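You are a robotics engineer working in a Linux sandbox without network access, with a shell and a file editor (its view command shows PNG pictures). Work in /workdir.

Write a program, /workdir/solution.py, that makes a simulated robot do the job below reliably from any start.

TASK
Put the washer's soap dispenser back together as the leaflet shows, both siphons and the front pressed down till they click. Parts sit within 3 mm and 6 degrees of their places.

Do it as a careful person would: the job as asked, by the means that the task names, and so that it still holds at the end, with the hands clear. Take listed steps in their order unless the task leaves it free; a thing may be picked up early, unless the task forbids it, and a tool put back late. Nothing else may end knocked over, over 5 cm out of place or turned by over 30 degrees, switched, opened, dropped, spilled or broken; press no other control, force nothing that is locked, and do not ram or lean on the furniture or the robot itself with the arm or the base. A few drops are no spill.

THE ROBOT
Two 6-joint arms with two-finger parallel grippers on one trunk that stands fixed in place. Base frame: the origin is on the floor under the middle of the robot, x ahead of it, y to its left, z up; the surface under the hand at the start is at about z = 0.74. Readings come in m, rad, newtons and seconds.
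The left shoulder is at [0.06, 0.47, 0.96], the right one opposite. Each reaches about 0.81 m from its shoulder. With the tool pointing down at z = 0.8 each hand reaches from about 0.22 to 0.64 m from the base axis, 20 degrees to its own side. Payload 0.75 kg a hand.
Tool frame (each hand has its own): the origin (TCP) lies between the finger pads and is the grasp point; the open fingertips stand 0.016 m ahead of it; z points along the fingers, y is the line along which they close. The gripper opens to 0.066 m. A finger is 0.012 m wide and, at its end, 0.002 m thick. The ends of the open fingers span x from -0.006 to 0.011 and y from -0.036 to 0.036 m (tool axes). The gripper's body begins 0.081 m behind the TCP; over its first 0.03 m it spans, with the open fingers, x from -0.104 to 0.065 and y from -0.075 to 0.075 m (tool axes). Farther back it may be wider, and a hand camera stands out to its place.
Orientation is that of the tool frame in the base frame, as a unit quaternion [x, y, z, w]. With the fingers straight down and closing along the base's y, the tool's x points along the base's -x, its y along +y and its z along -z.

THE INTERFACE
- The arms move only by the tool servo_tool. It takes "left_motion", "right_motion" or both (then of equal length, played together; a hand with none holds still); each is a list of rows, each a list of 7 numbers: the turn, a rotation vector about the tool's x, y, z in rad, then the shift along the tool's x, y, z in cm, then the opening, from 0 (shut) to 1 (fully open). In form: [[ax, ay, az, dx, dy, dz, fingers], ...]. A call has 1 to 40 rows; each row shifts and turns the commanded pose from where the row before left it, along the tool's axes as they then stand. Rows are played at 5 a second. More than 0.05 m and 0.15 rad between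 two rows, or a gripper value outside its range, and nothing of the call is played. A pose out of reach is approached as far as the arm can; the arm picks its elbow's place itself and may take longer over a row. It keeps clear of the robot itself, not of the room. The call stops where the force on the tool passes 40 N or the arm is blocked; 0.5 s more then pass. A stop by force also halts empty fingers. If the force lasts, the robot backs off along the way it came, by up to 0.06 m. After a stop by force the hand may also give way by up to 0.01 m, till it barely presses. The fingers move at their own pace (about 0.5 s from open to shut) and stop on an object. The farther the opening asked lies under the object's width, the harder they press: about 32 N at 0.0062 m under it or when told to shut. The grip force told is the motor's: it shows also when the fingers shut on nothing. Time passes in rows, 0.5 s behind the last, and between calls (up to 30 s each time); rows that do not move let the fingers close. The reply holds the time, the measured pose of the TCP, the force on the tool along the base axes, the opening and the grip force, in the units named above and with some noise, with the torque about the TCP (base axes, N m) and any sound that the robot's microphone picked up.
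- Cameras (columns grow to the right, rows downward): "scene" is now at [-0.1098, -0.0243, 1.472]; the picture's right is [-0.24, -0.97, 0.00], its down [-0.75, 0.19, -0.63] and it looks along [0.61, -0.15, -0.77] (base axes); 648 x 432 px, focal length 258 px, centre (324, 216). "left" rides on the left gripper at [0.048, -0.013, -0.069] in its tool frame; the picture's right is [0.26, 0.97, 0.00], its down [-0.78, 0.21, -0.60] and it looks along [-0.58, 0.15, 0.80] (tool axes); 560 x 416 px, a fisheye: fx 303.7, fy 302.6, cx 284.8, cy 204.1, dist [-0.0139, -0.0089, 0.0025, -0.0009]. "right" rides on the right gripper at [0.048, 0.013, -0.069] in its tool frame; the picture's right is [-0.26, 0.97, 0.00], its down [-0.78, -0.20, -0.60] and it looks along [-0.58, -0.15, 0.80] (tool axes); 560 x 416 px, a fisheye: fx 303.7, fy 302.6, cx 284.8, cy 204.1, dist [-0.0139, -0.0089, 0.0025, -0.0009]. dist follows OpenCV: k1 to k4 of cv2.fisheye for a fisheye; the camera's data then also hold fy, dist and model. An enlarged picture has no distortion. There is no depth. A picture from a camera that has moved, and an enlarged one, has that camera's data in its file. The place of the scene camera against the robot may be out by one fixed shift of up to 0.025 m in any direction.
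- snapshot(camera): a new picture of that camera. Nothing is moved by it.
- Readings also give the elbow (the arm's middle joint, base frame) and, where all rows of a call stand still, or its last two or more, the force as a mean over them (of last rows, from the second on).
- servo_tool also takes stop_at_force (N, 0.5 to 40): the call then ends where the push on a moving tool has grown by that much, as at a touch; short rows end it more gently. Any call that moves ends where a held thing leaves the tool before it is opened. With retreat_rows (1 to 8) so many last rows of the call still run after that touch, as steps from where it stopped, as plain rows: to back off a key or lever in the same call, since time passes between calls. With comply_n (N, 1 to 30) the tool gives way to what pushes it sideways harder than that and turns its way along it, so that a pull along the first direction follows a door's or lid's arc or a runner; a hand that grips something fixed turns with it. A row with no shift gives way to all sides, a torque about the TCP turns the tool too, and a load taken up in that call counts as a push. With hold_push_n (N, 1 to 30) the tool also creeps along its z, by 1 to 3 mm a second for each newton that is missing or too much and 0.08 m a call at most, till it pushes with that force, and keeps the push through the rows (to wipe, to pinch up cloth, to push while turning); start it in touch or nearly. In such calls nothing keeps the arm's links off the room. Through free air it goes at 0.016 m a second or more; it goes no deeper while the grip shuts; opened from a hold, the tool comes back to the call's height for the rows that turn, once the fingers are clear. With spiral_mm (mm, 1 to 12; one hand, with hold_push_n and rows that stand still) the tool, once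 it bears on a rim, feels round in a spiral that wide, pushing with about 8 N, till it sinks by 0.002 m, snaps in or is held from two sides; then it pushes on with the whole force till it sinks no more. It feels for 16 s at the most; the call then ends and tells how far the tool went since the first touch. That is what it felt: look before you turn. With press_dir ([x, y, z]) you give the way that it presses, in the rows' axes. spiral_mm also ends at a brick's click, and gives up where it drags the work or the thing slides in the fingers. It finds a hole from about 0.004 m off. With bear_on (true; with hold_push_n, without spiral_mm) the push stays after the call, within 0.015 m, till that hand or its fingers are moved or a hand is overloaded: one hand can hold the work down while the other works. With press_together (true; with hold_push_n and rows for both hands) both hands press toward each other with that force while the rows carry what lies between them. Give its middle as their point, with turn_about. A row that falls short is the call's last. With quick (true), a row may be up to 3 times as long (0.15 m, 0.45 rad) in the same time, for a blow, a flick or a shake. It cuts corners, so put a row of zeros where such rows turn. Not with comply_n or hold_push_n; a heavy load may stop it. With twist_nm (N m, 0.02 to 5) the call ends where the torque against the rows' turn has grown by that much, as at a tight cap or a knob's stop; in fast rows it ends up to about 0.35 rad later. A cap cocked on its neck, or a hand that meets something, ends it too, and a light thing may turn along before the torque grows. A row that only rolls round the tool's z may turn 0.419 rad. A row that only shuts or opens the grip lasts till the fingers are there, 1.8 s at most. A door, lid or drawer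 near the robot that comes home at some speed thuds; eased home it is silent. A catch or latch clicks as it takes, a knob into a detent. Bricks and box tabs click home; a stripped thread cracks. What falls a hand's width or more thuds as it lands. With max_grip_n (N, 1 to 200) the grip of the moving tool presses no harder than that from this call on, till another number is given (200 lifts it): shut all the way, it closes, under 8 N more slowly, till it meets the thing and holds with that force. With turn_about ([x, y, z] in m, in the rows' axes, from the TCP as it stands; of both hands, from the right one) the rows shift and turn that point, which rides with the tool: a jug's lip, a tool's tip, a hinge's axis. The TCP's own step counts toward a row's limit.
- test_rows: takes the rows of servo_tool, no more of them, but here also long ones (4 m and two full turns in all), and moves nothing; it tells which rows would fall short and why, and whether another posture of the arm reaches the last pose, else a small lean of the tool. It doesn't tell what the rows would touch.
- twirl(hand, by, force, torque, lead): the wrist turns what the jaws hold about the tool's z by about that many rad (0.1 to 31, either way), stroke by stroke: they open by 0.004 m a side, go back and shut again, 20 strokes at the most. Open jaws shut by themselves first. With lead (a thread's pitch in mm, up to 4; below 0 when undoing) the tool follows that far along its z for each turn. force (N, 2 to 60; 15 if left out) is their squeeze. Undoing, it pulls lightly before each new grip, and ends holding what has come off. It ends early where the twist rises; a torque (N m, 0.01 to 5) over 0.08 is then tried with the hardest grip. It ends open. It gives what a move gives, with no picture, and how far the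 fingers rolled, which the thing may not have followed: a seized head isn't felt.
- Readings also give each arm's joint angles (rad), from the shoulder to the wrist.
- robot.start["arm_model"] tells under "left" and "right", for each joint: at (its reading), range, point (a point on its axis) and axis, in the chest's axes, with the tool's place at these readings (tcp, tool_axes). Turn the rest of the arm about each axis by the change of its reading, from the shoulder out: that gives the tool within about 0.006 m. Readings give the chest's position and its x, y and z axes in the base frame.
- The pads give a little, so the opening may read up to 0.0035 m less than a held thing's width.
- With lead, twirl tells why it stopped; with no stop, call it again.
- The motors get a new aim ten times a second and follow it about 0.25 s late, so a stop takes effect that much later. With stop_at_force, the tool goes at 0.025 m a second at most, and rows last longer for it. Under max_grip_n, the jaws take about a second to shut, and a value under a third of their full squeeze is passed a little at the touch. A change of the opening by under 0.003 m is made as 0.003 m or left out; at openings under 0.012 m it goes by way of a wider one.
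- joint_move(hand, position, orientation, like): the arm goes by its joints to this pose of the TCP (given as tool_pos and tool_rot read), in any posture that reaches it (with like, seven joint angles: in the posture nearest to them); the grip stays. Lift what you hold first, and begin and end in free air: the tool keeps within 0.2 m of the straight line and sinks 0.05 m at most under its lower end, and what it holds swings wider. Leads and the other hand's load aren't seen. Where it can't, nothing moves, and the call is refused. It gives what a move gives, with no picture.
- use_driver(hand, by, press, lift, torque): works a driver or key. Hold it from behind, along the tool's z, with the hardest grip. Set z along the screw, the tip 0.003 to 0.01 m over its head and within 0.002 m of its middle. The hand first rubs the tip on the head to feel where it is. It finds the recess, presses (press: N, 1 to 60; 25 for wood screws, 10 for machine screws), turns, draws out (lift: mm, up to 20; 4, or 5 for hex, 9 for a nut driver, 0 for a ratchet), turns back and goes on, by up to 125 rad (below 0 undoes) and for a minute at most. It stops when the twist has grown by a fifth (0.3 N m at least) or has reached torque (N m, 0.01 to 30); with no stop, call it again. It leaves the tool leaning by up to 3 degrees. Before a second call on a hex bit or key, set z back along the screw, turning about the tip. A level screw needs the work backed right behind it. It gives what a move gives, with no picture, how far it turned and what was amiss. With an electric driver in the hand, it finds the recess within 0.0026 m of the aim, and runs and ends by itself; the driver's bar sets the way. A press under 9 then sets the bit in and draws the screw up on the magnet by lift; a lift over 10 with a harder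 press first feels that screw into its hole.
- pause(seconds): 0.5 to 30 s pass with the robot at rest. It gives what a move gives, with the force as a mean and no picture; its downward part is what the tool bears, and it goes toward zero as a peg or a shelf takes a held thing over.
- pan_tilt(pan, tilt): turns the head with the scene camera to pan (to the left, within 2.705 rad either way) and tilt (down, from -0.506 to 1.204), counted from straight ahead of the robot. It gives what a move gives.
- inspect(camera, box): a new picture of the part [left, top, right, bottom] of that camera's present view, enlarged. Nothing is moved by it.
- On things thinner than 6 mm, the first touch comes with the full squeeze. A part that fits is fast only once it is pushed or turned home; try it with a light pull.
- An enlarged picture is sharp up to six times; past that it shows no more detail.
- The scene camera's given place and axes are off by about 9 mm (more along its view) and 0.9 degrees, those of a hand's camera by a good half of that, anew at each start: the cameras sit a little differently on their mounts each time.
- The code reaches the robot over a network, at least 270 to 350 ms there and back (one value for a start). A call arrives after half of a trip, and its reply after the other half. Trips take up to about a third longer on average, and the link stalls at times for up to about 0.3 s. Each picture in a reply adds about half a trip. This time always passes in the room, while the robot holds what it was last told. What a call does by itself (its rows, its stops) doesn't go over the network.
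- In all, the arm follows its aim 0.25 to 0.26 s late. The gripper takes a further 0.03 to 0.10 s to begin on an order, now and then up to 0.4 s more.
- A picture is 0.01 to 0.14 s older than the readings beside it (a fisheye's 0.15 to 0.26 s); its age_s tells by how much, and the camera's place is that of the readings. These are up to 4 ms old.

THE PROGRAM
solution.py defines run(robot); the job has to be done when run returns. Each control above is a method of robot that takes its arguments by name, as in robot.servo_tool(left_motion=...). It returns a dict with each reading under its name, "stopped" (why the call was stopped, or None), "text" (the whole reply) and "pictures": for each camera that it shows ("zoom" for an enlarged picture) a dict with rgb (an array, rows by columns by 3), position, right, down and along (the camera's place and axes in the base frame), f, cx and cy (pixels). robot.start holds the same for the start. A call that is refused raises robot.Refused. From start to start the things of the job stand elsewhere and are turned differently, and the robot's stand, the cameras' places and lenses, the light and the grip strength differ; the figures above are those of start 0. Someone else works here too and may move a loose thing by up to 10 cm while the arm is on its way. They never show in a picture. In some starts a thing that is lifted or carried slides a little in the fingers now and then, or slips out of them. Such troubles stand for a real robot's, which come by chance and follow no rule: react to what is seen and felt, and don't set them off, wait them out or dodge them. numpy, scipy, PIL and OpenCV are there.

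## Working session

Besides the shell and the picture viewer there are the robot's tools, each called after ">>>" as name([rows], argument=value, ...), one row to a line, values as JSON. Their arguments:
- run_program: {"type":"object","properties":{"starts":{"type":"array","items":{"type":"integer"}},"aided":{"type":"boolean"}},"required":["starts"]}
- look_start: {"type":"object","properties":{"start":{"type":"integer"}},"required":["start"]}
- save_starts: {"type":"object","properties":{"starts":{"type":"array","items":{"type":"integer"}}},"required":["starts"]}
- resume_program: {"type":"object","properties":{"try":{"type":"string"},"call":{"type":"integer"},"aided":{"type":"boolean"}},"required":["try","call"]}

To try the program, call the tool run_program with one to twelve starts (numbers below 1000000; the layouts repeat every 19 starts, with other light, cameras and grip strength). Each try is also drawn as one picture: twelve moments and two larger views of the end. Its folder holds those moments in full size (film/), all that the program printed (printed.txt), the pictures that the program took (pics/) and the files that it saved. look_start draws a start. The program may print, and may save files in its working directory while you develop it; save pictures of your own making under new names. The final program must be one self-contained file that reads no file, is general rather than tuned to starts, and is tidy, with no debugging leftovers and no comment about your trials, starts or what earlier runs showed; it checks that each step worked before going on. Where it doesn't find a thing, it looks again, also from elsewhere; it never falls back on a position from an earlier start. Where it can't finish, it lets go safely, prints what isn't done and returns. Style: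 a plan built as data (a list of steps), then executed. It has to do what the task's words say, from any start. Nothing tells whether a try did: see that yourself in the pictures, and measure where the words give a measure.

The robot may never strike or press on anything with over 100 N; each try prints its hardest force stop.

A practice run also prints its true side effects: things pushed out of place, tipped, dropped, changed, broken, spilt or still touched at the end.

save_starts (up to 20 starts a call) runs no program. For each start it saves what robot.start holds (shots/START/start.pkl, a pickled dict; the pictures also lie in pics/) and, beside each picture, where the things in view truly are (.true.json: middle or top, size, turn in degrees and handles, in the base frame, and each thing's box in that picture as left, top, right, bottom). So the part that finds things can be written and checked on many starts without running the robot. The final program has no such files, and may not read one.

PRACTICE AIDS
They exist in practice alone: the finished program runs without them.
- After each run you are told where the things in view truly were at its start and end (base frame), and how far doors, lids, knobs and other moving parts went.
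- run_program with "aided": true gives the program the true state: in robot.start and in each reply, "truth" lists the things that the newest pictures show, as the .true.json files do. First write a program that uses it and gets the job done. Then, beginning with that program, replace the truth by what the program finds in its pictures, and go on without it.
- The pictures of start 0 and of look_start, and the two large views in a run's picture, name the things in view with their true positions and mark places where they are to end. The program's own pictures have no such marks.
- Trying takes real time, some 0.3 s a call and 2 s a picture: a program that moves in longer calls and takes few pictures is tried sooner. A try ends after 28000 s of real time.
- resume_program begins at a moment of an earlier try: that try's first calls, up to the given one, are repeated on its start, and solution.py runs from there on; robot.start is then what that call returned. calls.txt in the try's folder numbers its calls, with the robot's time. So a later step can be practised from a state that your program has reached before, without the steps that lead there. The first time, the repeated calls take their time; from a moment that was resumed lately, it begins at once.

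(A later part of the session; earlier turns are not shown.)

```bash
cd /workdir/dev; sed -n 341,700p p7*.py
```

```text
        for name in ["tray"] + self.loose():
            if name in lost:
                self.search(name)

    # ---- the tray

    def bring_tray(self):
        """Take the tray by its middle wall and set it beside the board, front end first."""
        self.clear_away()
        arm, tray = self.right if self.carries(self.left) else self.left, self.where["tray"]
        loose = [(SHAPES[name], self.where[name]) for name in self.loose()]
        edge = max(apply(T, shape.corners)[:, 1].max() for shape, T in loose + [(SHAPES["board"], self.board)])
        spin, goal = (.35, edge + .16), flat(.372, max(.02, edge + .076), TABLE, np.pi)
        holds = [pose((8 * MM, 3.5 * MM, 0)) @ pinch((43.5 if self.seated else 32) * MM, yaw) for yaw in (0, np.pi)]
        stops = [flat(*spin, TABLE, yaw) for yaw in (yaw_of(tray), np.pi) if abs(wrap(yaw_of(tray) - np.pi)) > 5 * DEG] + [goal]
        hold = max(holds, key=lambda hold: min(.5, *(arm.room(T @ hold) for T in [tray] + stops)) - .05 * abs(wrap(yaw_of(goal @ hold @ DOWN) + .8)))
        arm.move(self.over(arm, tray @ hold))
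        self.found("tray", arm.level(self.see(arm, "tray", 45 * MM), yaw_of(tray)))
        offset = (self.where["tray"] - tray)[:3, 3]
        hold = inv(self.take("tray", Grip(arm, hold, UP, 3 * MM, False)))
        for T in [self.where["tray"]] + [nudge(T, np.array([0, offset[1], self.where["tray"][2, 3] - TABLE])) for T in stops]:
            arm.move(lifted(T @ hold, 8 * MM), .1)
            self.found("tray", T)
        arm.move(lifted(T @ hold, -MM), .03)
        self.clear_away()
        self.search("tray")
        miss = gap(nudge(self.where["tray"], offset), T)
        if np.hypot(*miss[:2]) > .04 or abs(miss[5]) > 12 * DEG:
            raise Trouble("the tray has not come along")

    # ---- choosing a grip

    def room(self, arm, T):
        return min(arm.room(lifted(T, dz)) for dz in (0, CLEAR - TABLE))

    def seat_for(self, name, arm, hold):
        """The way round in its seat (tray's frame) that leaves the arm most room with that hold, and that room."""
        seats = [PARTS[name].seat @ flat(0, 0, 0, turn) for turn in PARTS[name].turns]
        return max(((self.room(arm, self.where["tray"] @ seat @ hold), seat) for seat in seats), key=lambda option: option[0])

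    def tab_grips(self, name, arm):
        """The grips on a part's tab with which the arm reaches its seat, each with its worth."""
        part = PARTS[name]
        for yaw, lean in itertools.product((0, np.pi), np.arange(-35, 11, 5) * DEG):
            hold = part.tab @ pinch(part.tips, yaw, lean)
            room = self.seat_for(name, arm, hold)[0]
            if room > 0:
                yield min(room, .3) - .2 * abs(lean - part.lean) - 2 * (lean - part.lean) ** 2, Grip(arm, hold, UP, part.thick, True)

    def other_grips(self, name, arm):
        """The grips from above on a toppled part, with the fingertips no lower than just on the table."""
        shape, T = SHAPES[name], self.where[name]
        for (spot, thick), roll, flip in itertools.product(PARTS[name].spots, np.arange(0, 360, 12) * DEG, (0, np.pi)):
            tool = T @ spot @ pose(turn=(0, roll, 0)) @ flat(0, 0, 0, flip) @ pose(-PADS)
            if tool[2, 2] < -.7:
                hand = gripper(opening(thick))
                sunk = max(0, shape.bottom(T) - 1.5 * MM - hand.bottom(tool))
                hold = inv(T) @ lifted(tool, sunk)
                if sunk < 6.5 * MM and not any(shape.meets(gripper(width), hold, MM) for width in (opening(thick), thick + 7 * MM)):
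                    yield -1 - tool[2, 2] - 40 * sunk, Grip(arm, hold, -hold[:3, 2], thick, False)

    def reachable(self, name, grips):
        """Those of the grips that can be had where the part lies, marked down near other things and where they have failed."""
        shape, T = SHAPES[name], self.where[name]
        for worth, grip in grips:
            tool, hand = T @ grip.hold, gripper(opening(grip.thick))
            if tool[2, 2] < -.7 and hand.bottom(tool) > shape.bottom(T) - 2 * MM:
                room = min(self.room(grip.arm, tool), grip.arm.room(self.vantage(name, grip)))
                if room > 0:
                    near = sum(any(other.meets(hand, inv(at) @ tool, margin) for other, at in self.others(name)) for margin in (-2 * MM, 2 * MM))
                    failed = sum(np.linalg.norm(gap(tool, other) / np.repeat([20 * MM, 15 * DEG], 3)) < 1 for other in self.failed)
                    yield worth + min(room, .3) - .4 * near - .2 * failed - .3 * (grip.arm is self.left), grip

    def meeting(self, name, first):
        """The pose in which to hold out a part taken with the first grip, and the other hand's grip on its tab."""
        giver, taker, options = first.arm, self.other_arm(first.arm), []
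        for worth, second in self.tab_grips(name, taker):
            if not gripper(first.thick).meets(gripper(opening(second.thick)), inv(first.hold) @ second.hold, 4 * MM):
                a, b = first.hold[:3, 2], second.hold[:3, 2]
                facing = aligned([unit(a - b), unit(a + b)], [(0, 1 if giver is self.right else -1, 0), -UP]) @ pose(-first.hold[:3, 3])
                for turn in itertools.product((0, .3, -.3), (0, .4, -.4), (0,)):
                    T = pose(MEETING, turn) @ facing
                    room = min(giver.room(T @ first.hold), taker.room(T @ second.hold))
                    if room > .1:
                        options.append((worth + min(room, .5) - .1 * np.abs(turn).sum(), (T, second)))
        return best(options)

    def choose(self, name):
        """The best grip on a part: by its tab, or else one that leaves the tab free for the other hand."""
        arms = (self.right, self.left)
        options = list(self.reachable(name, [option for arm in arms for option in self.tab_grips(name, arm)]))
        if tilt_of(self.where[name]) > 25 * DEG:
            others = self.reachable(name, [option for arm in arms for option in self.other_grips(name, arm)])
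            others = sorted(others, key=lambda option: -option[0])[:24]
            options += itertools.islice(((worth, grip) for worth, grip in others if self.meeting(name, grip)), 1)
        return best(options)

    # ---- a part

    def pinched(self, name, held):
        """The pose in the hand with the tab flat between the pads."""
        tab = held @ PARTS[name].tab
        across = tab[:3, 1] * np.sign(tab[1, 1])
        held = pose(PADS, np.cross(across, [0, 1, 0])) @ pose(-PADS) @ held
        return nudge(held, np.array([0, -(held @ PARTS[name].tab)[1, 3], 0]))

    def check_load(self):
        if self.grip.arm.width < 2 * MM:
            raise Trouble("the %s has slipped out of the fingers" % self.load)

    def see_load(self, view):
        """Find how the part lies between the pads: it may have slid or swung there."""
        arm, name, fits = self.grip.arm, self.load, []
        eye = inv(arm.tool) @ view.camera
        for drop, swing in itertools.product(np.arange(0, 19, 6) * MM, (0, -9 * DEG, 9 * DEG)):
            slip = pose(PADS + drop * -arm.tool[2, :3], (0, swing, 0)) @ pose(-PADS)
            start = inv(eye) @ self.pinched(name, slip @ self.held)
            lever = np.eye(6)
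            lever[:3, 3:] = np.cross(apply(inv(eye), PADS) - start[:3, 3], np.eye(3))
            axes = np.kron(np.eye(2), eye[:3, :3]) @ lever
            belief = axes.T @ np.diag(np.array([3 * MM, .7 * MM, 3 * MM, .7 * DEG, 5 * DEG, .7 * DEG]) ** -2.) @ axes
            fits.append(view.fit(SHAPES[name], start, belief, [(SHAPES["tray"], inv(view.camera) @ self.where["tray"])]))
            if fits[0].quality > .65:
                break
        fit = max(fits, key=lambda fit: fit.quality + .08 * (fit is fits[0]))
        if fit.quality < .25:
            raise Trouble("the %s is not seen in the hand" % name)
        self.held = eye @ fit.T
        self.where[name] = arm.tool @ self.held

    def lookout(self, arm):
        """The pose from which a hand sees the tray and the back of the front."""
        side = 1 if arm is self.right else -1
        return self.where["tray"] @ flat(0, side * .15, .165, -side * 40 * DEG) @ DOWN @ pose(turn=(0, -38 * DEG, 0))

    def see_both(self, reach):
        """Find the held part and the tray in one picture."""
        self.check_load()
        arm, first, edge_on = self.grip.arm, reach > 20 * MM, PARTS[self.load].edge_on
        view = arm.look()
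        self.where[self.load] = arm.tool @ self.held
        if not edge_on:
            self.see_load(view)
        tray = self.find_near(view, "tray", reach, (3 if first else .4) * DEG)
        self.found("tray", arm.level(tray) if first else tray)
        if edge_on and not first:
            view = self.other_arm(arm).look()
            view.camera = tray @ inv(self.find_near(view, "tray", 45 * MM)) @ view.camera
            self.see_load(view)

    def approach(self, name, grip):
        """Look at a part from some way off, on the way to a grip. Returns how far it is from where it was thought."""
        arm, guess = grip.arm, self.where[name]
        arm.grip(opening(grip.thick))
        arm.move(self.vantage(name, grip))
        self.found(name, self.see(arm, name, 35 * MM, (4 if tilt_of(guess) < 10 * DEG else 8) * DEG))
        return gap(guess, self.where[name])

    def hold(self, name, grip):
        self.failed.append(self.where[name] @ grip.hold)
        held = self.take(name, grip)
        self.failed.pop()
        self.load, self.grip, self.held = name, grip, self.pinched(name, held) if grip.by_tab else held
        grip.arm.clicked = False

    def fetch(self, name):
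        """Take a part from the table and lift it."""
        grip = self.choose(name)
        if grip is None and tilt_of(self.where[name]) < 25 * DEG:
            self.bring_tray()
            grip = self.choose(name)
        if grip is None:
            raise Trouble("no hand can take the %s where it lies" % name, name)
        self.park(self.other_arm(grip.arm))
        offset, seen = self.approach(name, grip), self.where[name]
        if tilt_of(seen) < 10 * DEG:
            self.align_head(offset[:3] * [1, 1, 0])
            self.found(name, seen)
        if self.room(grip.arm, seen @ grip.hold) < .08 or tilt_of(seen) > 10 * DEG and np.linalg.norm(offset[3:]) > 6 * DEG:
            grip = self.choose(name) or grip
            self.park(self.other_arm(grip.arm))
            self.approach(name, grip)
        self.hold(name, grip)
        self.picked = self.where[name]
        self.rise(grip.arm)
        self.check_load()

    def hand_over(self):
        """Hold a part that had toppled out to the other hand, which takes it by its tab."""
        name, giver = self.load, self.grip.arm
        plan = self.meeting(name, self.grip._replace(hold=inv(self.held)))
        if plan is None:
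            raise Trouble("the other hand cannot take over the %s" % name)
        giver.move(lifted(giver.tool, max(0, MEETING[2] - 40 * MM - giver.tool[2, 3])))
        giver.move(plan[0] @ inv(self.held))
        self.check_load()
        self.found(name, giver.tool @ self.held)
        self.approach(name, plan[1])
        self.hold(name, plan[1])
        self.let_go(giver)
        giver.shift(-70 * MM * giver.tool[:3, 2], .06)
        self.park(giver)

    def line_up(self, seat):
        """Hold the part where its way in begins. Returns how much too low it is."""
        arm, part = self.grip.arm, PARTS[self.load]
        start = pose(part.way[0]) @ seat
        for higher in (12 * MM, 0, 0, 0, 0):
            goal = lifted(self.where["tray"] @ start, higher) @ inv(self.held)
            arm.settle(goal, 3 * MM if higher else .7 * part.within, self.held[:3, 3])
            self.see_both((9 if higher else 6) * MM)
            miss = gap(arm.tool @ self.held, self.where["tray"] @ start)
            if not higher and np.hypot(*miss[:2]) < part.within and np.linalg.norm(miss[3:]) < 1.5 * DEG:
                break
        if np.hypot(*miss[:2]) > 4 * MM:
            raise Trouble("the %s does not line up with its seat" % self.load)
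        return miss[2]

    def let_down(self, too_low):
        """Follow the part's way in, feeling round where it catches. Returns whether it has gone in."""
        arm, axes = self.grip.arm, self.where["tray"][:3, :3]
        steps = np.diff(PARTS[self.load].way, axis=0)
        steps[0, 2] += too_low
        for step, after in zip(steps, [*steps[1:], None]):
            short = arm.shift(axes @ step)[2]
            if short < -4 * MM and (after is None or after[2] < -2 * MM):
                for aside in np.diff(FEEL, axis=0) * MM:
                    short = arm.shift(axes @ [*aside, 0])[2]
                    if short > -2.5 * MM:
                        break
                else:
                    return arm.clicked or after is None and short > -7 * MM
        return True

    def lower(self):
        """Carry the part to the tray and let it down into its seat."""
        arm, name = self.grip.arm, self.load
        watchers = [self.other_arm(arm)] * PARTS[name].edge_on
        if min([self.seat_for(name, arm, inv(self.held))[0]] + [watcher.room(self.lookout(watcher)) for watcher in watchers]) < 0:
            self.bring_tray()
        seat = self.seat_for(name, arm, inv(self.held))[1]
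        aside = np.array([0, 50 * MM * np.sign(arm.chain.shoulder[1]), 0])
        arm.move(self.over(arm, nudge(self.where["tray"] @ seat @ inv(self.held), aside)))
        self.see_both(30 * MM)
        arm.move(self.over(arm, self.where["tray"] @ seat @ inv(self.held)))
        for watcher in watchers:
            watcher.grip(Arm.FULL_WIDTH)
            watcher.move(self.lookout(watcher))
        for x, y in np.array(FEEL[:5]) * MM:
            too_low, top = self.line_up(pose((x, y, 0)) @ seat), arm.tool[2, 3]
            if self.let_down(too_low):
                return self.check_load()
            arm.shift([0, 0, top + 10 * MM - arm.goal_pose[2, 3]])
            self.see_both(12 * MM)
        raise Trouble("the %s does not go into its seat" % name)

    def off_seat(self, name):
        """Look at a part in the tray. Returns how far (m) and by what turn (rad) it is off its seat."""
        arm, part = self.grip.arm, PARTS[name]
        self.found("tray", arm.level(self.see(arm, "tray", 14 * MM)))
        self.found(name, self.see(arm, name, 14 * MM))
        return part.gap(self.where["tray"] @ part.seat, self.where[name])

    def put_in(self, name):
        """Fetch a part and set it into its seat, where it has to click or to be seen in place."""
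        if name in self.seated:
            return
        if not self.load:
            self.fetch(name)
        if not self.grip.by_tab:
            self.hand_over()
        self.lower()
        arm, part = self.grip.arm, PARTS[name]
        self.where[name] = arm.tool @ self.held
        arm.press(34 if part.clicks else 4, 10 * MM)
        if part.clicks and not arm.clicked:
            raise Trouble("the %s has not clicked" % name)
        self.let_go(arm)
        if not part.clicks:
            miss = self.off_seat(name)
            if np.hypot(*miss[:2]) > 5 * MM or miss[2] > 4 * MM or np.linalg.norm(miss[3:]) > 6 * DEG:
                raise Trouble("the %s is not in its seat" % name)
        self.seated.append(name)
        self.found("tray", self.where["tray"])

    def put_back(self):
        """Set the part in the hand down where it was picked up."""
        arm = self.grip.arm
        goal = self.picked @ inv(self.held) if self.room(arm, self.picked @ inv(self.held)) > 0 else None
        if goal is None:
            goal = PARK[arm.side]
            goal = lifted(goal, TABLE + 6 * MM - SHAPES[self.load].bottom(goal @ self.held))
        arm.move(self.over(arm, goal))
        arm.settle(lifted(goal, 40 * MM))
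        for _ in range(8):
            if arm.shift([0, 0, -5 * MM])[2] < -3 * MM:
                break
        self.let_go(arm)

    def give_up(self):
        """Leave the hands empty and clear."""
        for action in [self.clear_away] + [self.put_back, self.clear_away] * bool(self.load):
            try:
                action()
            except Trouble as trouble:
                print("While letting go:", trouble)


PLAN = [
    ("get_ready",),
    ("survey",),
    ("bring_tray",),
    ("put_in", "insert"),
    ("put_in", "bleach siphon"),
    ("put_in", "softener siphon"),
    ("put_in", "divider"),
    ("put_in", "front"),
    ("clear_away",),
]
TRIES = 6


def run(robot):
    job = Job(robot)
    for number, (step, *things) in enumerate(PLAN):
        trouble = None
        for _ in range(TRIES):
            try:
                if trouble:
                    job.recover(trouble)
                getattr(job, step)(*things)
                break
            except (Trouble, robot.Refused) as new:
                trouble = new if isinstance(new, Trouble) else Trouble(str(new))
                print("Trouble:", trouble)
        else:
            job.give_up()
            print("Not done:", "; ".join(" ".join(left) for left in PLAN[number:]))
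            return
    print("The dispenser is put together.")
```

```bash
cd /workdir/dev; cat dbg.py; cat x_drop.py; cat dr.sh; cat sm.py; cat lib.py
```

```text
# ================================================================ development hooks
import pickle as _pk, time as _time, traceback as _tb
np.set_printoptions(precision=1, suppress=True, linewidth=200)
_LOG = open("log.txt", "w"); _S = dict(n=0, depth=0, t=0, view=None, items=[], job=None, tag="")
_NAME = {id(s): n for n, s in SHAPES.items()}
def _log(*a): print("%3d %5.0f" % (_S["n"], _S["t"]), "  " * _S["depth"] + " ".join(str(x) for x in a), file=_LOG, flush=True)
def _f(d): return "%s mm %s deg" % (d[:3] * 1e3, d[3:] / DEG)
def _p(T): return "(%.1f %.1f %.1f) yaw %.1f tilt %.1f" % (*(T[:3, 3] * 1e3), yaw_of(T) / DEG, tilt_of(T) / DEG)
def _flush():
    v = _S["view"]
    if v is None: return
    im = v.rgb[:, :, ::-1]; im = np.ascontiguousarray(np.clip(im * 235 / np.percentile(im, 99), 0, 255).astype("u1"))
    txt = ["%d %s" % (v._n, v._tag)]
    for shape, T, others, q in _S["items"]:
        _, px, _, sg = v.edges(shape, T, others)
        for p in px: cv2.circle(im, tuple(np.rint(p * 16).astype(int)), 13, (0, 0, 255) if _NAME.get(id(shape)) == "tray" else (255, 0, 255), -1, cv2.LINE_AA, 4)
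        txt.append("%s %.2f" % (_NAME.get(id(shape), "")[:6], q))
    for c, w in (((0, 0, 0), 3), ((255, 255, 255), 1)): cv2.putText(im, " ".join(txt), (5, 18), 0, .55, c, w)
    cv2.imwrite("v%03d.jpg" % v._n, im, [cv2.IMWRITE_JPEG_QUALITY, 85])
    with open("views.pkl", "ab") as f: _pk.dump((cv2.imencode(".png", v.rgb.astype("u1"))[1], v.f, v.centre, v._n, v._tag, v.camera, np.packbits(v.hidden), v._calls, [(_NAME.get(id(s)), T, [(_NAME[id(a)], b) for a, b in o], q) for s, T, o, q in _S["items"]]), f)
    _S["view"] = None
_vi = View.__init__
def _init(self, p):
    _flush(); _vi(self, p); self._n, self._tag, self._calls, self._in = _S["n"], _S["tag"], [], 0; _S["view"], _S["items"] = self, []
View.__init__ = _init
_find, _fit = View.find, View.fit
def _findw(self, shape, guess, *a, **k):
    self._in += 1; t = _time.process_time(); F = _find(self, shape, guess, *a, **k); self._in -= 1
    back = inv(self.camera); self._calls.append((_NAME[id(shape)], guess, a[:4], {**k, **{o: [(_NAME[id(s)], T) for s, T in (a[i] if len(a) > i else k.get(o, ()))] for i, o in ((4, "others"), (5, "riders"))}}))
    if _S.get("quiet"): return F
    others = a[4] if len(a) > 4 else k.get("others", ())
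    if self is _S["view"]: _S["items"].append((shape, back @ F.T, [(s, back @ T) for s, T in others], F.quality))
    _log("find", _NAME[id(shape)], "q%.2f m%.1f" % (F.quality, F.merit), _p(F.T), "d", _f(gap(guess, F.T)), "%.1fs" % (_time.process_time() - t)); return F
def _fitw(self, shape, start, belief, others=(), **k):
    F = _fit(self, shape, start, belief, others, **k)
    if not self._in and id(shape) in _NAME:
        _S["fits"].append((shape, F.T, others, F.quality))
    return F
View.find = _findw
View.fit = lambda self, shape, start, belief, others=(), blurs=(3, 2, 1.2, 1.2), riders=(): _fitw(self, shape, start, belief, others, blurs=blurs, riders=riders)
def _wrap(cls, name, after):
    f = getattr(cls, name)
    def g(self, *a, **k):
        n = _S["n"]; r = f(self, *a, **k); _log(name, after(self, a, k, r, _S["n"] - n)); return r
    setattr(cls, name, g)
_wrap(Arm, "move", lambda s, a, k, r, n: "%s bend %.2f miss %s" % (_p(a[0] @ DOWN), s.q[2], _f(gap(a[0], s.tool))))
_wrap(Arm, "settle", lambda s, a, k, r, n: "x%d bend %.2f miss %s" % (n, s.q[2], _f(gap(a[0], s.tool))))
_wrap(Arm, "shift", lambda s, a, k, r, n: "%s short %s F %s" % (np.array(a[0]) * 1e3, r * 1e3, s.force))
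_wrap(Arm, "press", lambda s, a, k, r, n: "clicked %s after %d" % (s.clicked, n))
_wrap(Arm, "_bear", lambda s, a, k, r, n: "%.0f N: %s F %s clicks %d w %.1f" % (a[0], _p(s.tool @ DOWN), s.force, s.clicked, s.width * 1e3))
_wrap(Arm, "grip", lambda s, a, k, r, n: "%.1f -> %.1f" % (a[0] * 1e3, s.width * 1e3))
_wrap(Arm, "find_fingers", lambda s, a, k, r, n: "%.2f %s" % (s.sureness, s.eye[:3, 3] * 1e3))
_wrap(Arm, "level", lambda s, a, k, r, n: "bias %s" % (s.bias[3:] / DEG))
_fo = Arm._follow
def _follow(self, *legs):
    _fo(self, *legs)
    with open("joints.pkl", "ab") as f: _pk.dump((_S["n"], self.side, len(legs), [np.array(l) for l in legs], self.q, self.sag, self.way, self.force), f)
Arm._follow = _follow
_S["fits"] = []; _sl = Job.see_load
def _see_load(self, view):
    _S["fits"].clear(); before = self.held
    try: _sl(self, view)
    finally:
        fs = _S["fits"]; it = max(fs, key=lambda it: it[3] + .08 * (it is fs[0])); _S["items"].append(it)
        _log("fit", self.load, "q%.2f first %.2f" % (it[3], fs[0][3]), "d", _f(gap(before, self.held)))
Job.see_load = _see_load
_scan = Job.scan
def _scanw(self, view, name, *a, **k):
    _S["quiet"] = True; t = _time.process_time()
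    try: R = _scan(self, view, name, *a, **k)
    finally: _S["quiet"] = False
    for F in R[:3] if isinstance(R, list) else [R]: _log("find", name, "q%.2f m%.2f" % (F.quality, F.merit), _p(F.T), "scan %.1fs" % (_time.process_time() - t))
    F = R[0] if isinstance(R, list) else R
    if view is _S["view"]: _S["items"].append((SHAPES[name], inv(view.camera) @ F.T, [], F.quality))
    return R
Job.scan = _scanw
_refit = Job.refit
def _refitw(self, *a, **k):
    was = _S.get("quiet"); _S["quiet"] = True
    try: return _refit(self, *a, **k)
    finally: _S["quiet"] = was
Job.refit = _refitw
_wrap(Job, "second_look", lambda s, a, k, r, n: " ".join("%.2f t%.0f" % (l, tilt_of(T) / DEG) for l, T in sorted(r, key=lambda o: -o[0])[:8]))
_sweep = Arm.sweep
def _sweepw(self, *a):
    r = _sweep(self, *a); _log("sweep", r and (len(r), self.q, r[-1])); return r
Arm.sweep = _sweepw
def _rel(job, name):
    T = inv(job.where["tray"] @ PARTS[name].seat) @ job.grip.arm.tool @ job.held
    if T[0, 0] < 0: T = T @ flat(0, 0, 0, np.pi)
    return "off seat " + _f(gap(np.eye(4), T)) + " pads " + _f(gap(np.eye(4), inv(job.held) @ pose(PADS)))[:20]
_wrap(Job, "see_both", lambda s, a, k, r, n: _rel(s, s.load))
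_wrap(Job, "off_seat", lambda s, a, k, r, n: "%s %s" % (a[0], _f(r)))
_wrap(Job, "line_up", lambda s, a, k, r, n: "%d calls" % n)
_wrap(Job, "choose", lambda s, a, k, r, n: r and "%s tab %s thick %.1f hold %s tool %s" % (r.arm.side, r.by_tab, r.thick * 1e3, r.hold[:3, 3] * 1e3, _p(s.where[a[0]] @ r.hold @ DOWN)))
_wrap(Job, "hand_over", lambda s, a, k, r, n: "done")
def _step(name):
    f = getattr(Job, name)
    def g(self, *a, **k):
        _S["job"] = self; _S["tag"] = " ".join([name, *[x for x in a if isinstance(x, str)]]); _log("==", _S["tag"])
        if _S["depth"] == 0:
            with open("state%03d.pkl" % _S["n"], "wb") as o: _pk.dump((name, [x if isinstance(x, str) else (str(x), x.lost) for x in a], _state(self), _S.get("step")), o)
            if name != "recover": _S["step"] = (name, *a)
        _S["depth"] += 1
        try: return f(self, *a, **k)
        except Trouble as e: _log("!! TROUBLE", e); raise
        finally: _S["depth"] -= 1
    setattr(Job, name, g)
def _state(job):
    plain = lambda o: {k: v for k, v in vars(o).items() if k not in ("robot", "chain")}
    return {k: plain(v) if isinstance(v, (Arm, Head)) else (v.arm.side, *v[1:]) if isinstance(v, Grip) else v for k, v in vars(job).items()}
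for _n in {s[0] for s in PLAN} - {"clear_away"} | {"recover"}: _step(_n)
class _Robot:
    def __init__(self, r): self._r, self.start, self.Refused = r, r.start, r.Refused
    def __getattr__(self, name):
        def call(**k):
            r = getattr(self._r, name)(**k); _S["n"] += 1; _S["t"] = r.get("time", _S["t"])
            extra = [l for l in r["text"].splitlines() if not l.startswith(("time", "left_", "right_", "chest", "head", "left joints", "right joints", "stops so far"))]
            if name == "servo_tool" and extra: _log("   >", " | ".join(extra)[:260])
            return r
        return call
_run = run
def run(robot):
    try:
        if _RESUME:
            import base64, zlib
            start, n, (name, a, state, step) = _pk.loads(zlib.decompress(base64.b64decode(_RESUME)))
            r = _Robot(robot); r.start = start; _S["n"] = n
            with open("start.pkl", "wb") as o: _pk.dump(start, o)
            for side in ("left", "right", "scene"): start["pictures"][side]["rgb"] = np.zeros(start["pictures"][side]["rgb"], "u1")
            def init(job, robot):
                job.left, job.right, job.head = Arm(r, "left"), Arm(r, "right"), object.__new__(Head); job.head.robot = r
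                for k, v in state.items():
                    if k in ("left", "right", "head"): vars(getattr(job, k)).update(v)
                    elif k == "grip" and v: job.grip = Grip(getattr(job, v[0]), *v[1:])
                    else: setattr(job, k, v)
                if name == "recover": _S["step"] = step; job.recover(Trouble(*a[0]))
            Job.__init__ = init
            del PLAN[:PLAN.index(step if name == "recover" else (name, *a))]
            _run(r)
        else:
            with open("start.pkl", "wb") as o: _pk.dump({**{k: v for k, v in robot.start.items() if k != "truth"}, "pictures": {k: {**v, "rgb": v["rgb"].shape} for k, v in robot.start["pictures"].items()}}, o)
            _run(_Robot(robot))
    except Exception: _log(_tb.format_exc()); print(_tb.format_exc()[-600:])
    finally: _flush()
_TRUE = {"insert": "prewash insert", "divider": "soap divider", "front": "dispenser front"}
_lower = Job.lower
def _truth(self, name):
    truth = self.left.robot._r.snapshot(camera="scene").get("truth"); _S["n"] += 1
    if truth:
        truth = truth["things"] if isinstance(truth, dict) else truth
        for t in truth:
            if t["name"] == _TRUE.get(name, name): _log("TRUTH", name, np.array(t["centre"]) * 1e3, t["yaw"], t.get("tilt"))
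def _drop(self):
    name = self.load; self.dropped = getattr(self, "dropped", [])
    if name not in self.dropped and name[:3] in _WHICH:
        self.dropped.append(name)
        rng = np.random.default_rng(int(abs(self.where["tray"][1, 3]) * 1e7) + len(name)); arm = self.grip.arm
        goal = self.over(arm, self.where["tray"] @ self.seat_for(name, arm, inv(self.held))[1] @ inv(self.held))
        arm.move(nudge(arm.tool, gap(arm.tool, goal) * rng.uniform(.0, 1.1)))
        try: arm.move(nudge(arm.tool, np.r_[0, 0, .0, rng.uniform(-.3, .3, 2), 0]))
        except Trouble: pass
        arm.grip(.04); arm.grip(0); _log("DROPPED", name); self.check_load()
    _lower(self)
Job.lower = _drop
_search = Job.search
def _searchw(self, name):
    try: _search(self, name)
    finally:
        if name != "tray": _log("SEARCHED", _p(self.where[name] @ pose(SHAPES[name].middle))); _truth(self, name)
Job.search = _searchw
def _run(robot):
    job = Job(robot)
    for step, *things in PLAN:
        trouble = None
        for _ in range(TRIES):
            try:
                if trouble: job.recover(trouble)
                getattr(job, step)(*things); break
            except (Trouble, robot.Refused) as new:
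                trouble = new if isinstance(new, Trouble) else Trouble(str(new)); print("Trouble:", trouble)
        else:
            job.give_up(); print("Not done:", step, things)
_WHICH = "ins ble sof div fro"
#!/bin/bash
for r in /workdir/runs/$1*; do echo "## $r"; grep -E "DROPPED|SEARCHED|TRUTH|TROUBLE|choose|hand_over|press |Error" $r/log.txt | sed -E 's/^ *//; s/ +/ /g; s/!! TROUBLE/!!/; s/hold \[[^]]*\]//; s/ siphon//' | cut -d' ' -f1,3- | awk '/DROPPED/{on=1; next} /has slipped out/{next} /press/{if(on) print; on=0; next} on||/!!/{k=$0; sub(/^[0-9]+ /,"",k); if(!(k in s)) print; s[k]=1}' | cut -c1-110; done
"""sm.py FROM [TO]: short summaries"""
import sys,glob,re
lo=int(sys.argv[1]); hi=int(sys.argv[2]) if len(sys.argv)>2 else 9999
for r in sorted(glob.glob('/workdir/runs/*')):
    n=r.split('/')[-1]
    if not n[:3].isdigit() or not lo<=int(n[:3])<=hi: continue
    try: L=open(r+'/log.txt').read().splitlines()
    except OSError: print(n,'no log'); continue
    print('#',n,L[-1][:9] if L else ''); cur=''; q={}; out=[]
    def flush():
        global cur,q,out
        if cur and (q or out): print('  ',cur,' '.join('%s%.2f'%kv for kv in q.items()),'|',' '.join(out))
        q={}; out=[]
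    lastf=''; lastz=0
    for l in L:
        t=l[10:].strip()
        if t.startswith('=='): flush(); lastz=0; cur=l[:3]+' '+t[3:].replace('put_in ','')[:8]
        elif m:=re.match(r'(find|fit) (\w+).*? q([\d.]+)',t):
            k='h' if m[1]=='fit' else 't' if m[2]=='tray' else 'p'; q[k]=min(q.get(k,1),float(m[3]))
        elif t.startswith('!!'): out.append('@%s %s'%(l[:3],t[11:100].replace('the right hand was stopped: stopped in ','')))
        elif t.startswith('see_both'):
            z=float(re.findall(r'-?[\d.]+',t.split('pads')[1])[2]); off=re.findall(r'-?[\d.]+',t)[:2]
            if abs(z-lastz)>2: out.append('z%.0f'%z); lastz=z
        elif t.startswith('line_up'): out.append('L%s(%s,%s)'%(t.split()[1],*off))
        elif t.startswith('shift') and out and out[-1][0] in 'Ls': out.append('s%.0f'%float(re.search(r'short \[(.*?)\]',t)[1].split()[-1]))
        elif t.startswith('_bear') and not t.startswith('_bear 0'): lastf=t.split()[1]
        elif t.startswith('press'): out.append(('click' if 'True' in t else 'press')+lastf)
        elif t.startswith('off_seat'): out.append('['+' '.join('%.0f'%float(x) for x in re.findall(r'-?[\d.]+',t))+']')
        elif t.startswith('>') and 'heard: snap' not in t and 'stop' not in t: out.append('@%s %s'%(l[:3],t[:50]))
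        elif 'Traceback' in t or 'Error' in l: out.append(l[:100])
    flush()
import os,pickle
D=os.path.dirname(os.path.abspath(__file__))
for _f in ('p1_geom','p2_shape','p3_view','p4_chain','p5_arm','p6_things','p7_job'): exec(compile(open(f'{D}/{_f}.py').read(),_f,'exec'))
def draw(v,items,s=1.0,gain=None,txt=''):
    im=v.rgb[:,:,::-1]; im=np.clip(im*(gain or 235/np.percentile(im,99)),0,255).astype('u1')
    im=cv2.resize(im,None,fx=s,fy=s,interpolation=cv2.INTER_CUBIC)
    for it in items:
        pl,px,n,sg=v.edges(it[0],it[1],it[2] if len(it)>2 else ())
        for p,g in zip(px,sg): cv2.circle(im,tuple(np.rint(((p+.5)*s-.5)*16).astype(int)),int(16*.9),(0,0,255) if g else (255,0,255),-1,cv2.LINE_AA,4)
    cv2.putText(im,txt,(5,16),0,.5,(0,0,0),3);cv2.putText(im,txt,(5,16),0,.5,(255,255,255),1)
    return im
def sheet(ims,out,cols=4):
    h=max(i.shape[0] for i in ims);w=max(i.shape[1] for i in ims)
    ims=[np.pad(i,((0,h-i.shape[0]),(0,w-i.shape[1]),(0,0))) for i in ims]
    while len(ims)%cols: ims.append(ims[0]*0)
    cv2.imwrite(out,np.vstack([np.hstack(ims[i:i+cols]) for i in range(0,len(ims),cols)]))
np.set_printoptions(precision=2,suppress=True,linewidth=170)
def fmt(d): return f'{d[:3]*1e3} mm {d[3:]/DEG} deg'
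def rd(r,h): return pose(r[h+'_tool_pos'],Rotation.from_quat(r[h+'_tool_rot']).as_rotvec())
def unfish(c,f=450,n=560):
    u,v=np.meshgrid(np.arange(n),np.arange(n)); x=(u+.5-n/2)/f; y=(v+.5-n/2)/f; r=np.hypot(x,y); t=np.arctan(r); k=c['dist']; td=t*(1+k[0]*t**2+k[1]*t**4+k[2]*t**6+k[3]*t**8)
    im=cv2.remap(c['rgb'],(c['cx']-.5+c['f']*td*x/r).astype('f4'),(c['cy']-.5+c['fy']*td*y/r).astype('f4'),cv2.INTER_CUBIC)
    return {**c,'rgb':im,'f':f,'cx':n/2,'cy':n/2}
import json,glob
def views(run):
    """{n: (View, calls, items)} of a run"""
    run=sorted(glob.glob('/workdir/runs/'+run+'*'))[0]; rec=[]
    with open(run+'/views.pkl','rb') as f:
        while True:
            try: rec.append(pickle.load(f))
            except EOFError: break
    out={}
    for png,f,c,n,tag,cam,hid,calls,items in rec:
        v=View(dict(rgb=cv2.imdecode(png,1),f=f,cx=c[0]+.5,cy=c[1]+.5,right=cam[:3,0],down=cam[:3,1],along=cam[:3,2],position=cam[:3,3])); v.tag=tag
        v.hidden=np.unpackbits(hid)[:v.hidden.size].reshape(v.hidden.shape).copy()
        out[n]=v,[(SHAPES[s],g,a,{**k,**{w:[(SHAPES[o],T) for o,T in k.get(w,())] for w in ('others','riders')}}) for s,g,a,k in calls],[(SHAPES.get(s),T,[(SHAPES[o],U) for o,U in oo],q) for s,T,oo,q in items]
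    return out
```

```bash
cd /workdir; grep -h "   >" runs/0{23,24,25,26,27,31,32,33}*/log.txt | sed -E 's/^ *[0-9]+ +[0-9]+ +//; s/[0-9.-]+/N/g' | sort | uniq -c | sort -rn | head -30; grep -n -B6 -A14 "out of reach" runs/033*/log.txt | cut -c1-230 | head -90
```

```text
    164 > stops so far: N, the hardest at N N
     95 > heard: snap
     63 > right hand out of reach, approached as far as the arm can: row N (row N: joint N at its end (N is at the shoulder); short by N m and N rad)
     20 > heard: thud
      5 > stops so far: N, the hardest at N N | stopped in row N (right hand): the force on the tool passed its limit at N N (the readings are from after the stop); the commanded pose is now the measured one
      5 > stopped in row N (right hand): the held thing left the tool; the commanded pose is now the measured one
      3 > stopped in row N (right hand): the force on the tool passed its limit at N N (the readings are from after the stop); the commanded pose is now the measured one
      2 > right hand out of reach, approached as far as the arm can: row N (row N: the arm would meet the robot's body; short by N m and N rad)
      2 > right hand out of reach, approached as far as the arm can: row N (row N: the arm is stretched; short by N m and N rad)
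      2 > heard: thud, thud
      1 > right hand out of reach, approached as far as the arm can: row N (row N: joint N at its end (N is at the shoulder); short by N m and N rad) | stopped in row N (right hand): the force on the tool passed its limit at N N (the readings are from after the
      1 > heard: thud | stopped in row N (left hand): the held thing left the tool; the commanded pose is now the measured one
      1 > heard: snap | stops so far: N, the hardest at N N
      1 > heard: pop
runs/033_start11/log.txt-197-143   438 == put_in bleach siphon
runs/033_start11/log.txt-198-143   438   choose right tab False thick 14.0 hold [0.  9.  5.6] tool (203.0 -286.2 777.0) yaw 76.2 tilt 6.7
runs/033_start11/log.txt-199-144   451   grip 32.0 -> 31.7
runs/033_start11/log.txt-200-145   457   move (204.1 -279.5 863.5) yaw 76.2 tilt 6.7 bend 2.36 miss [-0.7 -0.9  1.2] mm [-0.  -0.1  0.3] deg
runs/033_start11/log.txt-201-146   457   find bleach siphon q0.62 m5.5 (199.6 -294.7 780.7) yaw 164.2 tilt 138.8 d [-0.9  1.7  5.5] mm [-0.2 -0.2  0.1] deg 0.2s
runs/033_start11/log.txt-202-147   460   grip 32.0 -> 31.7
runs/033_start11/log.txt:203:148   461      > right hand out of reach, approached as far as the arm can: row 3 (row 3: the arm would meet the robot's body; short by 0.005 m and 0.0 rad)
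runs/033_start11/log.txt-204-148   461   !! TROUBLE something is under the right hand
runs/033_start11/log.txt-205-148   461 == recover
runs/033_start11/log.txt-206-149   463   move (202.3 -281.0 863.5) yaw 76.8 tilt 6.7 bend 2.32 miss [ 0.1 -0.1 31.5] mm [-0.1 -0.1  0.7] deg
runs/033_start11/log.txt-207-150   470   move (420.0 -380.0 1020.0) yaw 0.0 tilt 0.0 bend 1.54 miss [-3.1  1.2 30.3] mm [0.9 0.7 1. ] deg
runs/033_start11/log.txt-208-151   470   find bleach siphon q0.32 m0.56 (195.0 -289.4 751.2) yaw 73.4 tilt 45.4 scan 4.2s
runs/033_start11/log.txt-209-151   470   find bleach siphon q0.32 m0.46 (209.6 -241.5 752.2) yaw 122.3 tilt 47.7 scan 4.2s
runs/033_start11/log.txt-210-151   470   find bleach siphon q0.27 m0.35 (181.2 -252.4 769.1) yaw -52.3 tilt 78.2 scan 4.2s
runs/033_start11/log.txt-211-152   470   find bleach siphon q0.56 m1.58 (636.8 -43.2 780.6) yaw -161.3 tilt 89.6 scan 6.7s
runs/033_start11/log.txt-212-152   470   find bleach siphon q0.56 m1.54 (636.8 -43.2 780.6) yaw 153.7 tilt 89.6 scan 6.7s
runs/033_start11/log.txt-213-152   470   find bleach siphon q0.56 m1.54 (636.8 -43.2 780.6) yaw -116.3 tilt 89.6 scan 6.7s
runs/033_start11/log.txt-214-153   484   grip 66.0 -> 65.5
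runs/033_start11/log.txt-215-154   491   move (555.6 -15.3 866.5) yaw 0.0 tilt 40.0 bend 0.51 miss [-0.5 -0.8 23.6] mm [-1.   1.   0.3] deg
runs/033_start11/log.txt-216-156   498   move (420.0 -380.0 1020.0) yaw 0.0 tilt 0.0 bend 1.54 miss [-2.6  1.2 29.3] mm [1.  0.8 0.9] deg
runs/033_start11/log.txt-217-156   498   find bleach siphon q0.34 m0.96 (679.9 -37.6 800.1) yaw -175.2 tilt 171.5 scan 7.5s
--
runs/033_start11/log.txt-354-235   834   find bleach siphon q0.23 m0.34 (226.7 -273.5 796.6) yaw 83.3 tilt 144.1 scan 3.7s
runs/033_start11/log.txt-355-236   834   find bleach siphon q0.63 m1.68 (637.7 -43.3 780.1) yaw -161.5 tilt 89.4 scan 6.1s
runs/033_start11/log.txt-356-236   834   find bleach siphon q0.63 m1.68 (637.7 -43.3 780.1) yaw -116.5 tilt 89.4 scan 6.1s
runs/033_start11/log.txt-357-236   834   find bleach siphon q0.61 m1.58 (639.9 -43.7 779.5) yaw 161.0 tilt 88.9 scan 6.1s
runs/033_start11/log.txt-358-237   847   grip 66.0 -> 65.5
runs/033_start11/log.txt-359-238   854   move (556.6 -15.3 866.5) yaw 0.0 tilt 40.0 bend 0.44 miss [-0.3  1.4 25.3] mm [-1.   1.1  0.2] deg
runs/033_start11/log.txt:360:240   856      > right hand out of reach, approached as far as the arm can: row 1 (row 1: the arm is stretched; short by 0.012 m and 0.0 rad)
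runs/033_start11/log.txt-361-240   856   move (420.0 -380.0 1020.0) yaw 0.0 tilt 0.0 bend 0.27 miss [135.3 365.  -96.4] mm [ -0.8 -38.9   0.4] deg
runs/033_start11/log.txt-362-240   856   find bleach siphon q0.24 m0.88 (630.9 -57.1 751.2) yaw 81.2 tilt 61.8 scan 5.8s
runs/033_start11/log.txt-363-240   856   find bleach siphon q0.31 m0.81 (670.6 -62.4 803.5) yaw -178.2 tilt 169.3 scan 5.8s
runs/033_start11/log.txt-364-240   856   find bleach siphon q0.24 m0.78 (629.5 -56.8 751.5) yaw -9.0 tilt 60.8 scan 5.8s
runs/033_start11/log.txt-365-240   856   second_look 
runs/033_start11/log.txt-366-241   856   find bleach siphon q0.32 m0.56 (394.9 -222.6 744.2) yaw 89.7 tilt 1.3 scan 3.0s
runs/033_start11/log.txt-367-241   856   find bleach siphon q0.22 m0.35 (603.0 -38.5 748.0) yaw 160.7 tilt 45.2 scan 3.0s
runs/033_start11/log.txt-368-241   856   find bleach siphon q0.21 m0.23 (632.0 -30.6 748.1) yaw -0.5 tilt 38.8 scan 3.0s
runs/033_start11/log.txt-369-242   856   find bleach siphon q0.27 m0.54 (482.8 526.1 743.7) yaw 179.7 tilt 0.5 scan 0.6s
runs/033_start11/log.txt-370-243   870   grip 66.0 -> 65.5
runs/033_start11/log.txt-371-243   870   sweep (41, array([ 0.9,  1.1,  0.3, -0.5,  1.4,  0.9]), array([ 0.5, -0.2,  2.1, -0. ,  1.2,  0.5]))
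runs/033_start11/log.txt:372:244   871      > right hand out of reach, approached as far as the arm can: row 1 (row 1: the arm is stretched; short by 0.044 m and 0.07 rad)
runs/033_start11/log.txt-373-245   874   move (307.5 -350.0 960.0) yaw 0.0 tilt 0.0 bend 0.97 miss [213.4 308.2 -89.3] mm [  0.3 -34.7   1. ] deg
runs/033_start11/log.txt:374:247   876      > right hand out of reach, approached as far as the arm can: row 2 (row 2: joint 2 at its end (1 is at the shoulder); short by 0.029 m and 0.052 rad)
runs/033_start11/log.txt-375-247   876   move (420.0 -380.0 1020.0) yaw 0.0 tilt 0.0 bend 0.27 miss [ 136.3  381.5 -127. ] mm [  1.4 -40.3   0.1] deg
runs/033_start11/log.txt-376-247   876   find bleach siphon q0.00 m-1.00 (280.0 -350.0 744.0) yaw 90.0 tilt 0.0 scan 7.0s
runs/033_start11/log.txt-377-248   885   grip 66.0 -> 65.5
runs/033_start11/log.txt-378-248   885   sweep (27, array([ 0.9,  1.2,  0.3, -0.6,  1.3,  0.9]), array([ 1. ,  0.3,  1.4, -0. ,  1.4,  1. ]))
runs/033_start11/log.txt:379:249   886      > right hand out of reach, approached as far as the arm can: row 1 (row 1: joint 2 at its end (1 is at the shoulder); short by 0.043 m and 0.07 rad)
runs/033_start11/log.txt-380-249   886   move (307.5 -100.0 960.0) yaw 0.0 tilt 0.0 bend 0.27 miss [248.3 101.7 -68.8] mm [  1.3 -40.2   0.3] deg
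runs/033_start11/log.txt-381-250   886   sweep (35, array([ 0.9,  1.2,  0.3, -0.6,  1.3,  0.9]), array([ 0.3,  0.1,  1.6, -0. ,  1.5,  0.3]))
runs/033_start11/log.txt:382:251   888      > right hand out of reach, approached as far as the arm can: row 1 (row 1: joint 2 at its end (1 is at the shoulder); short by 0.039 m and 0.087 rad)
runs/033_start11/log.txt-383-252   889   move (420.0 -380.0 1020.0) yaw 0.0 tilt 0.0 bend 0.24 miss [ 136.7  381.  -131.3] mm [  0.8 -40.4   0.4] deg
runs/033_start11/log.txt-384-252   889   find bleach siphon q0.00 m-1.00 (280.0 -100.0 744.0) yaw 90.0 tilt 0.0 scan 6.5s
runs/033_start11/log.txt-385-253   898   grip 66.0 -> 66.0
runs/033_start11/log.txt-386-254   902   move (307.5 150.0 960.0) yaw 0.0 tilt 0.0 bend 1.71 miss [ 0.9  2.5 -1.7] mm [ 0.1 -0.3 -0.1] deg
runs/033_start11/log.txt-387-256   907   move (420.0 330.0 1020.0) yaw 0.0 tilt 0.0 bend 1.64 miss [-2.  -0.7 -3.4] mm [-0.1  0.5 -0.1] deg
runs/033_start11/log.txt-388-256   907   find bleach siphon q0.00 m-0.24 (413.1 62.1 743.4) yaw -3.7 tilt 0.1 scan 1.0s
runs/033_start11/log.txt-389-257   910   grip 66.0 -> 65.5
runs/033_start11/log.txt:390:258   911      > right hand out of reach, approached as far as the arm can: row 1 (row 1: joint 2 at its end (1 is at the shoulder); short by 0.042 m and 0.07 rad)
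runs/033_start11/log.txt-391-258   911   move (507.5 -350.0 960.0) yaw 0.0 tilt 0.0 bend 0.28 miss [ 48.2 351.8 -81.4] mm [  0.6 -40.    0.9] deg
runs/033_start11/log.txt:392:260   913      > right hand out of reach, approached as far as the arm can: row 1 (row 1: joint 2 at its end (1 is at the shoulder); short by 0.038 m and 0.07 rad)
runs/033_start11/log.txt-393-260   913   move (420.0 -380.0 1020.0) yaw 0.0 tilt 0.0 bend 0.24 miss [ 138.   382.4 -126.6] mm [  1.3 -41.2   0.2] deg
runs/033_start11/log.txt-394-260   913   find bleach siphon q0.00 m-1.00 (480.0 -350.0 744.0) yaw 90.0 tilt 0.0 scan 1.2s
runs/033_start11/log.txt-395-261   916   grip 66.0 -> 65.5
runs/033_start11/log.txt-396-261   916   sweep None
runs/033_start11/log.txt-397-261   916   SEARCHED (206.2 -280.2 762.5) yaw 163.9 tilt 138.4
runs/033_start11/log.txt-398-262   916   TRUTH bleach siphon [ 199. -275.  763.] -14.0 138
runs/033_start11/log.txt-399-262   916   !! TROUBLE the right hand cannot reach there
runs/033_start11/log.txt-400-262   916 sweep (36, array([ 0.9,  1.2,  0.2, -0.6,  1.3,  0.9]), array([ 0.3,  0.1,  1.6, -0. ,  1.5,  0.3]))
runs/033_start11/log.txt:401:263   918    > right hand out of reach, approached as far as the arm can: row 1 (row 1: joint 2 at its end (1 is at the shoulder); short by 0.041 m and 0.07 rad)
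runs/033_start11/log.txt-402-264   920 move (420.0 -380.0 1020.0) yaw 0.0 tilt 0.0 bend 0.66 miss [ 124.   373.7 -151.7] mm [  1.3 -39.4   1.2] deg
runs/033_start11/log.txt-403-264   920 == put_in softener siphon
runs/033_start11/log.txt-404-264   920   choose right tab True thick 6.0 hold [ 1.1  0.  56.6] tool (395.7 -227.3 800.8) yaw 91.1 tilt 14.9
runs/033_start11/log.txt-405-265   923   grip 24.0 -> 23.9
runs/033_start11/log.txt:406:266   924      > right hand out of reach, approached as far as the arm can: row 1 (row 1: joint 2 at its end (1 is at the shoulder); short by 0.02 m and 0.035 rad)
runs/033_start11/log.txt-407-267   926   move (395.1 -227.1 864.4) yaw 91.1 tilt 14.9 bend 0.25 miss [158.3 241.5  17.1] mm [ 23.4 -19.4 -87.2] deg
runs/033_start11/log.txt-408-268   926   find softener siphon q0.00 m-inf (396.3 -228.5 744.2) yaw 91.0 tilt 0.6 d [0. 0. 0.] mm [-0. -0. -0.] deg 0.1s
runs/033_start11/log.txt-409-268   926   find softener siphon q0.00 m-inf (396.3 -228.5 744.2) yaw 91.0 tilt 0.6 d [0. 0. 0.] mm [-0. -0. -0.] deg 2.0s
runs/033_start11/log.txt-410-268   926   !! TROUBLE the softener siphon is not where it was
runs/033_start11/log.txt-411-268   926 == recover
runs/033_start11/log.txt-412-268   926   sweep (36, array([ 0.9,  1.2,  0.2, -0.6,  1.2,  1. ]), array([ 0.3,  0.1,  1.6, -0. ,  1.5,  0.3]))
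runs/033_start11/log.txt:413:269   930      > right hand out of reach, approached as far as the arm can: row 1 (row 1: joint 2 at its end (1 is at the shoulder); short by 0.02 m and 0.105 rad)
runs/033_start11/log.txt-414-270   933   move (420.0 -380.0 1020.0) yaw 0.0 tilt 0.0 bend 0.85 miss [ 108.8  373.3 -169. ] mm [  3.2 -39.2   1.8] deg
runs/033_start11/log.txt-415-271   933   find divider q0.75 m8.7 (363.3 -308.4 730.7) yaw 90.1 tilt 0.2 d [  6.9  -4.5 -10.9] mm [ 0.2 -0.2  0.9] deg 0.1s
runs/033_start11/log.txt-416-271   933   find softener siphon q0.85 m3.53 (398.8 -230.4 741.1) yaw -89.5 tilt 1.6 scan 3.4s
runs/033_start11/log.txt-417-271   933   find softener siphon q0.82 m3.25 (398.4 -229.9 810.4) yaw 55.7 tilt 177.8 scan 3.4s
runs/033_start11/log.txt-418-271   933   find softener siphon q0.72 m2.98 (365.1 -215.6 787.4) yaw 43.4 tilt 105.4 scan 3.4s
runs/033_start11/log.txt-419-272   940   grip 66.0 -> 65.5
runs/033_start11/log.txt:420:273   941      > right hand out of reach, approached as far as the arm can: row 1 (row 1: joint 2 at its end (1 is at the shoulder); short by 0.004 m and 0.0 rad)
runs/033_start11/log.txt-421-273   941   move (416.0 -229.7 881.2) yaw 0.0 tilt 0.0 bend 0.34 miss [131.9 256.  -22. ] mm [  3.8 -43.1   1. ] deg
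```

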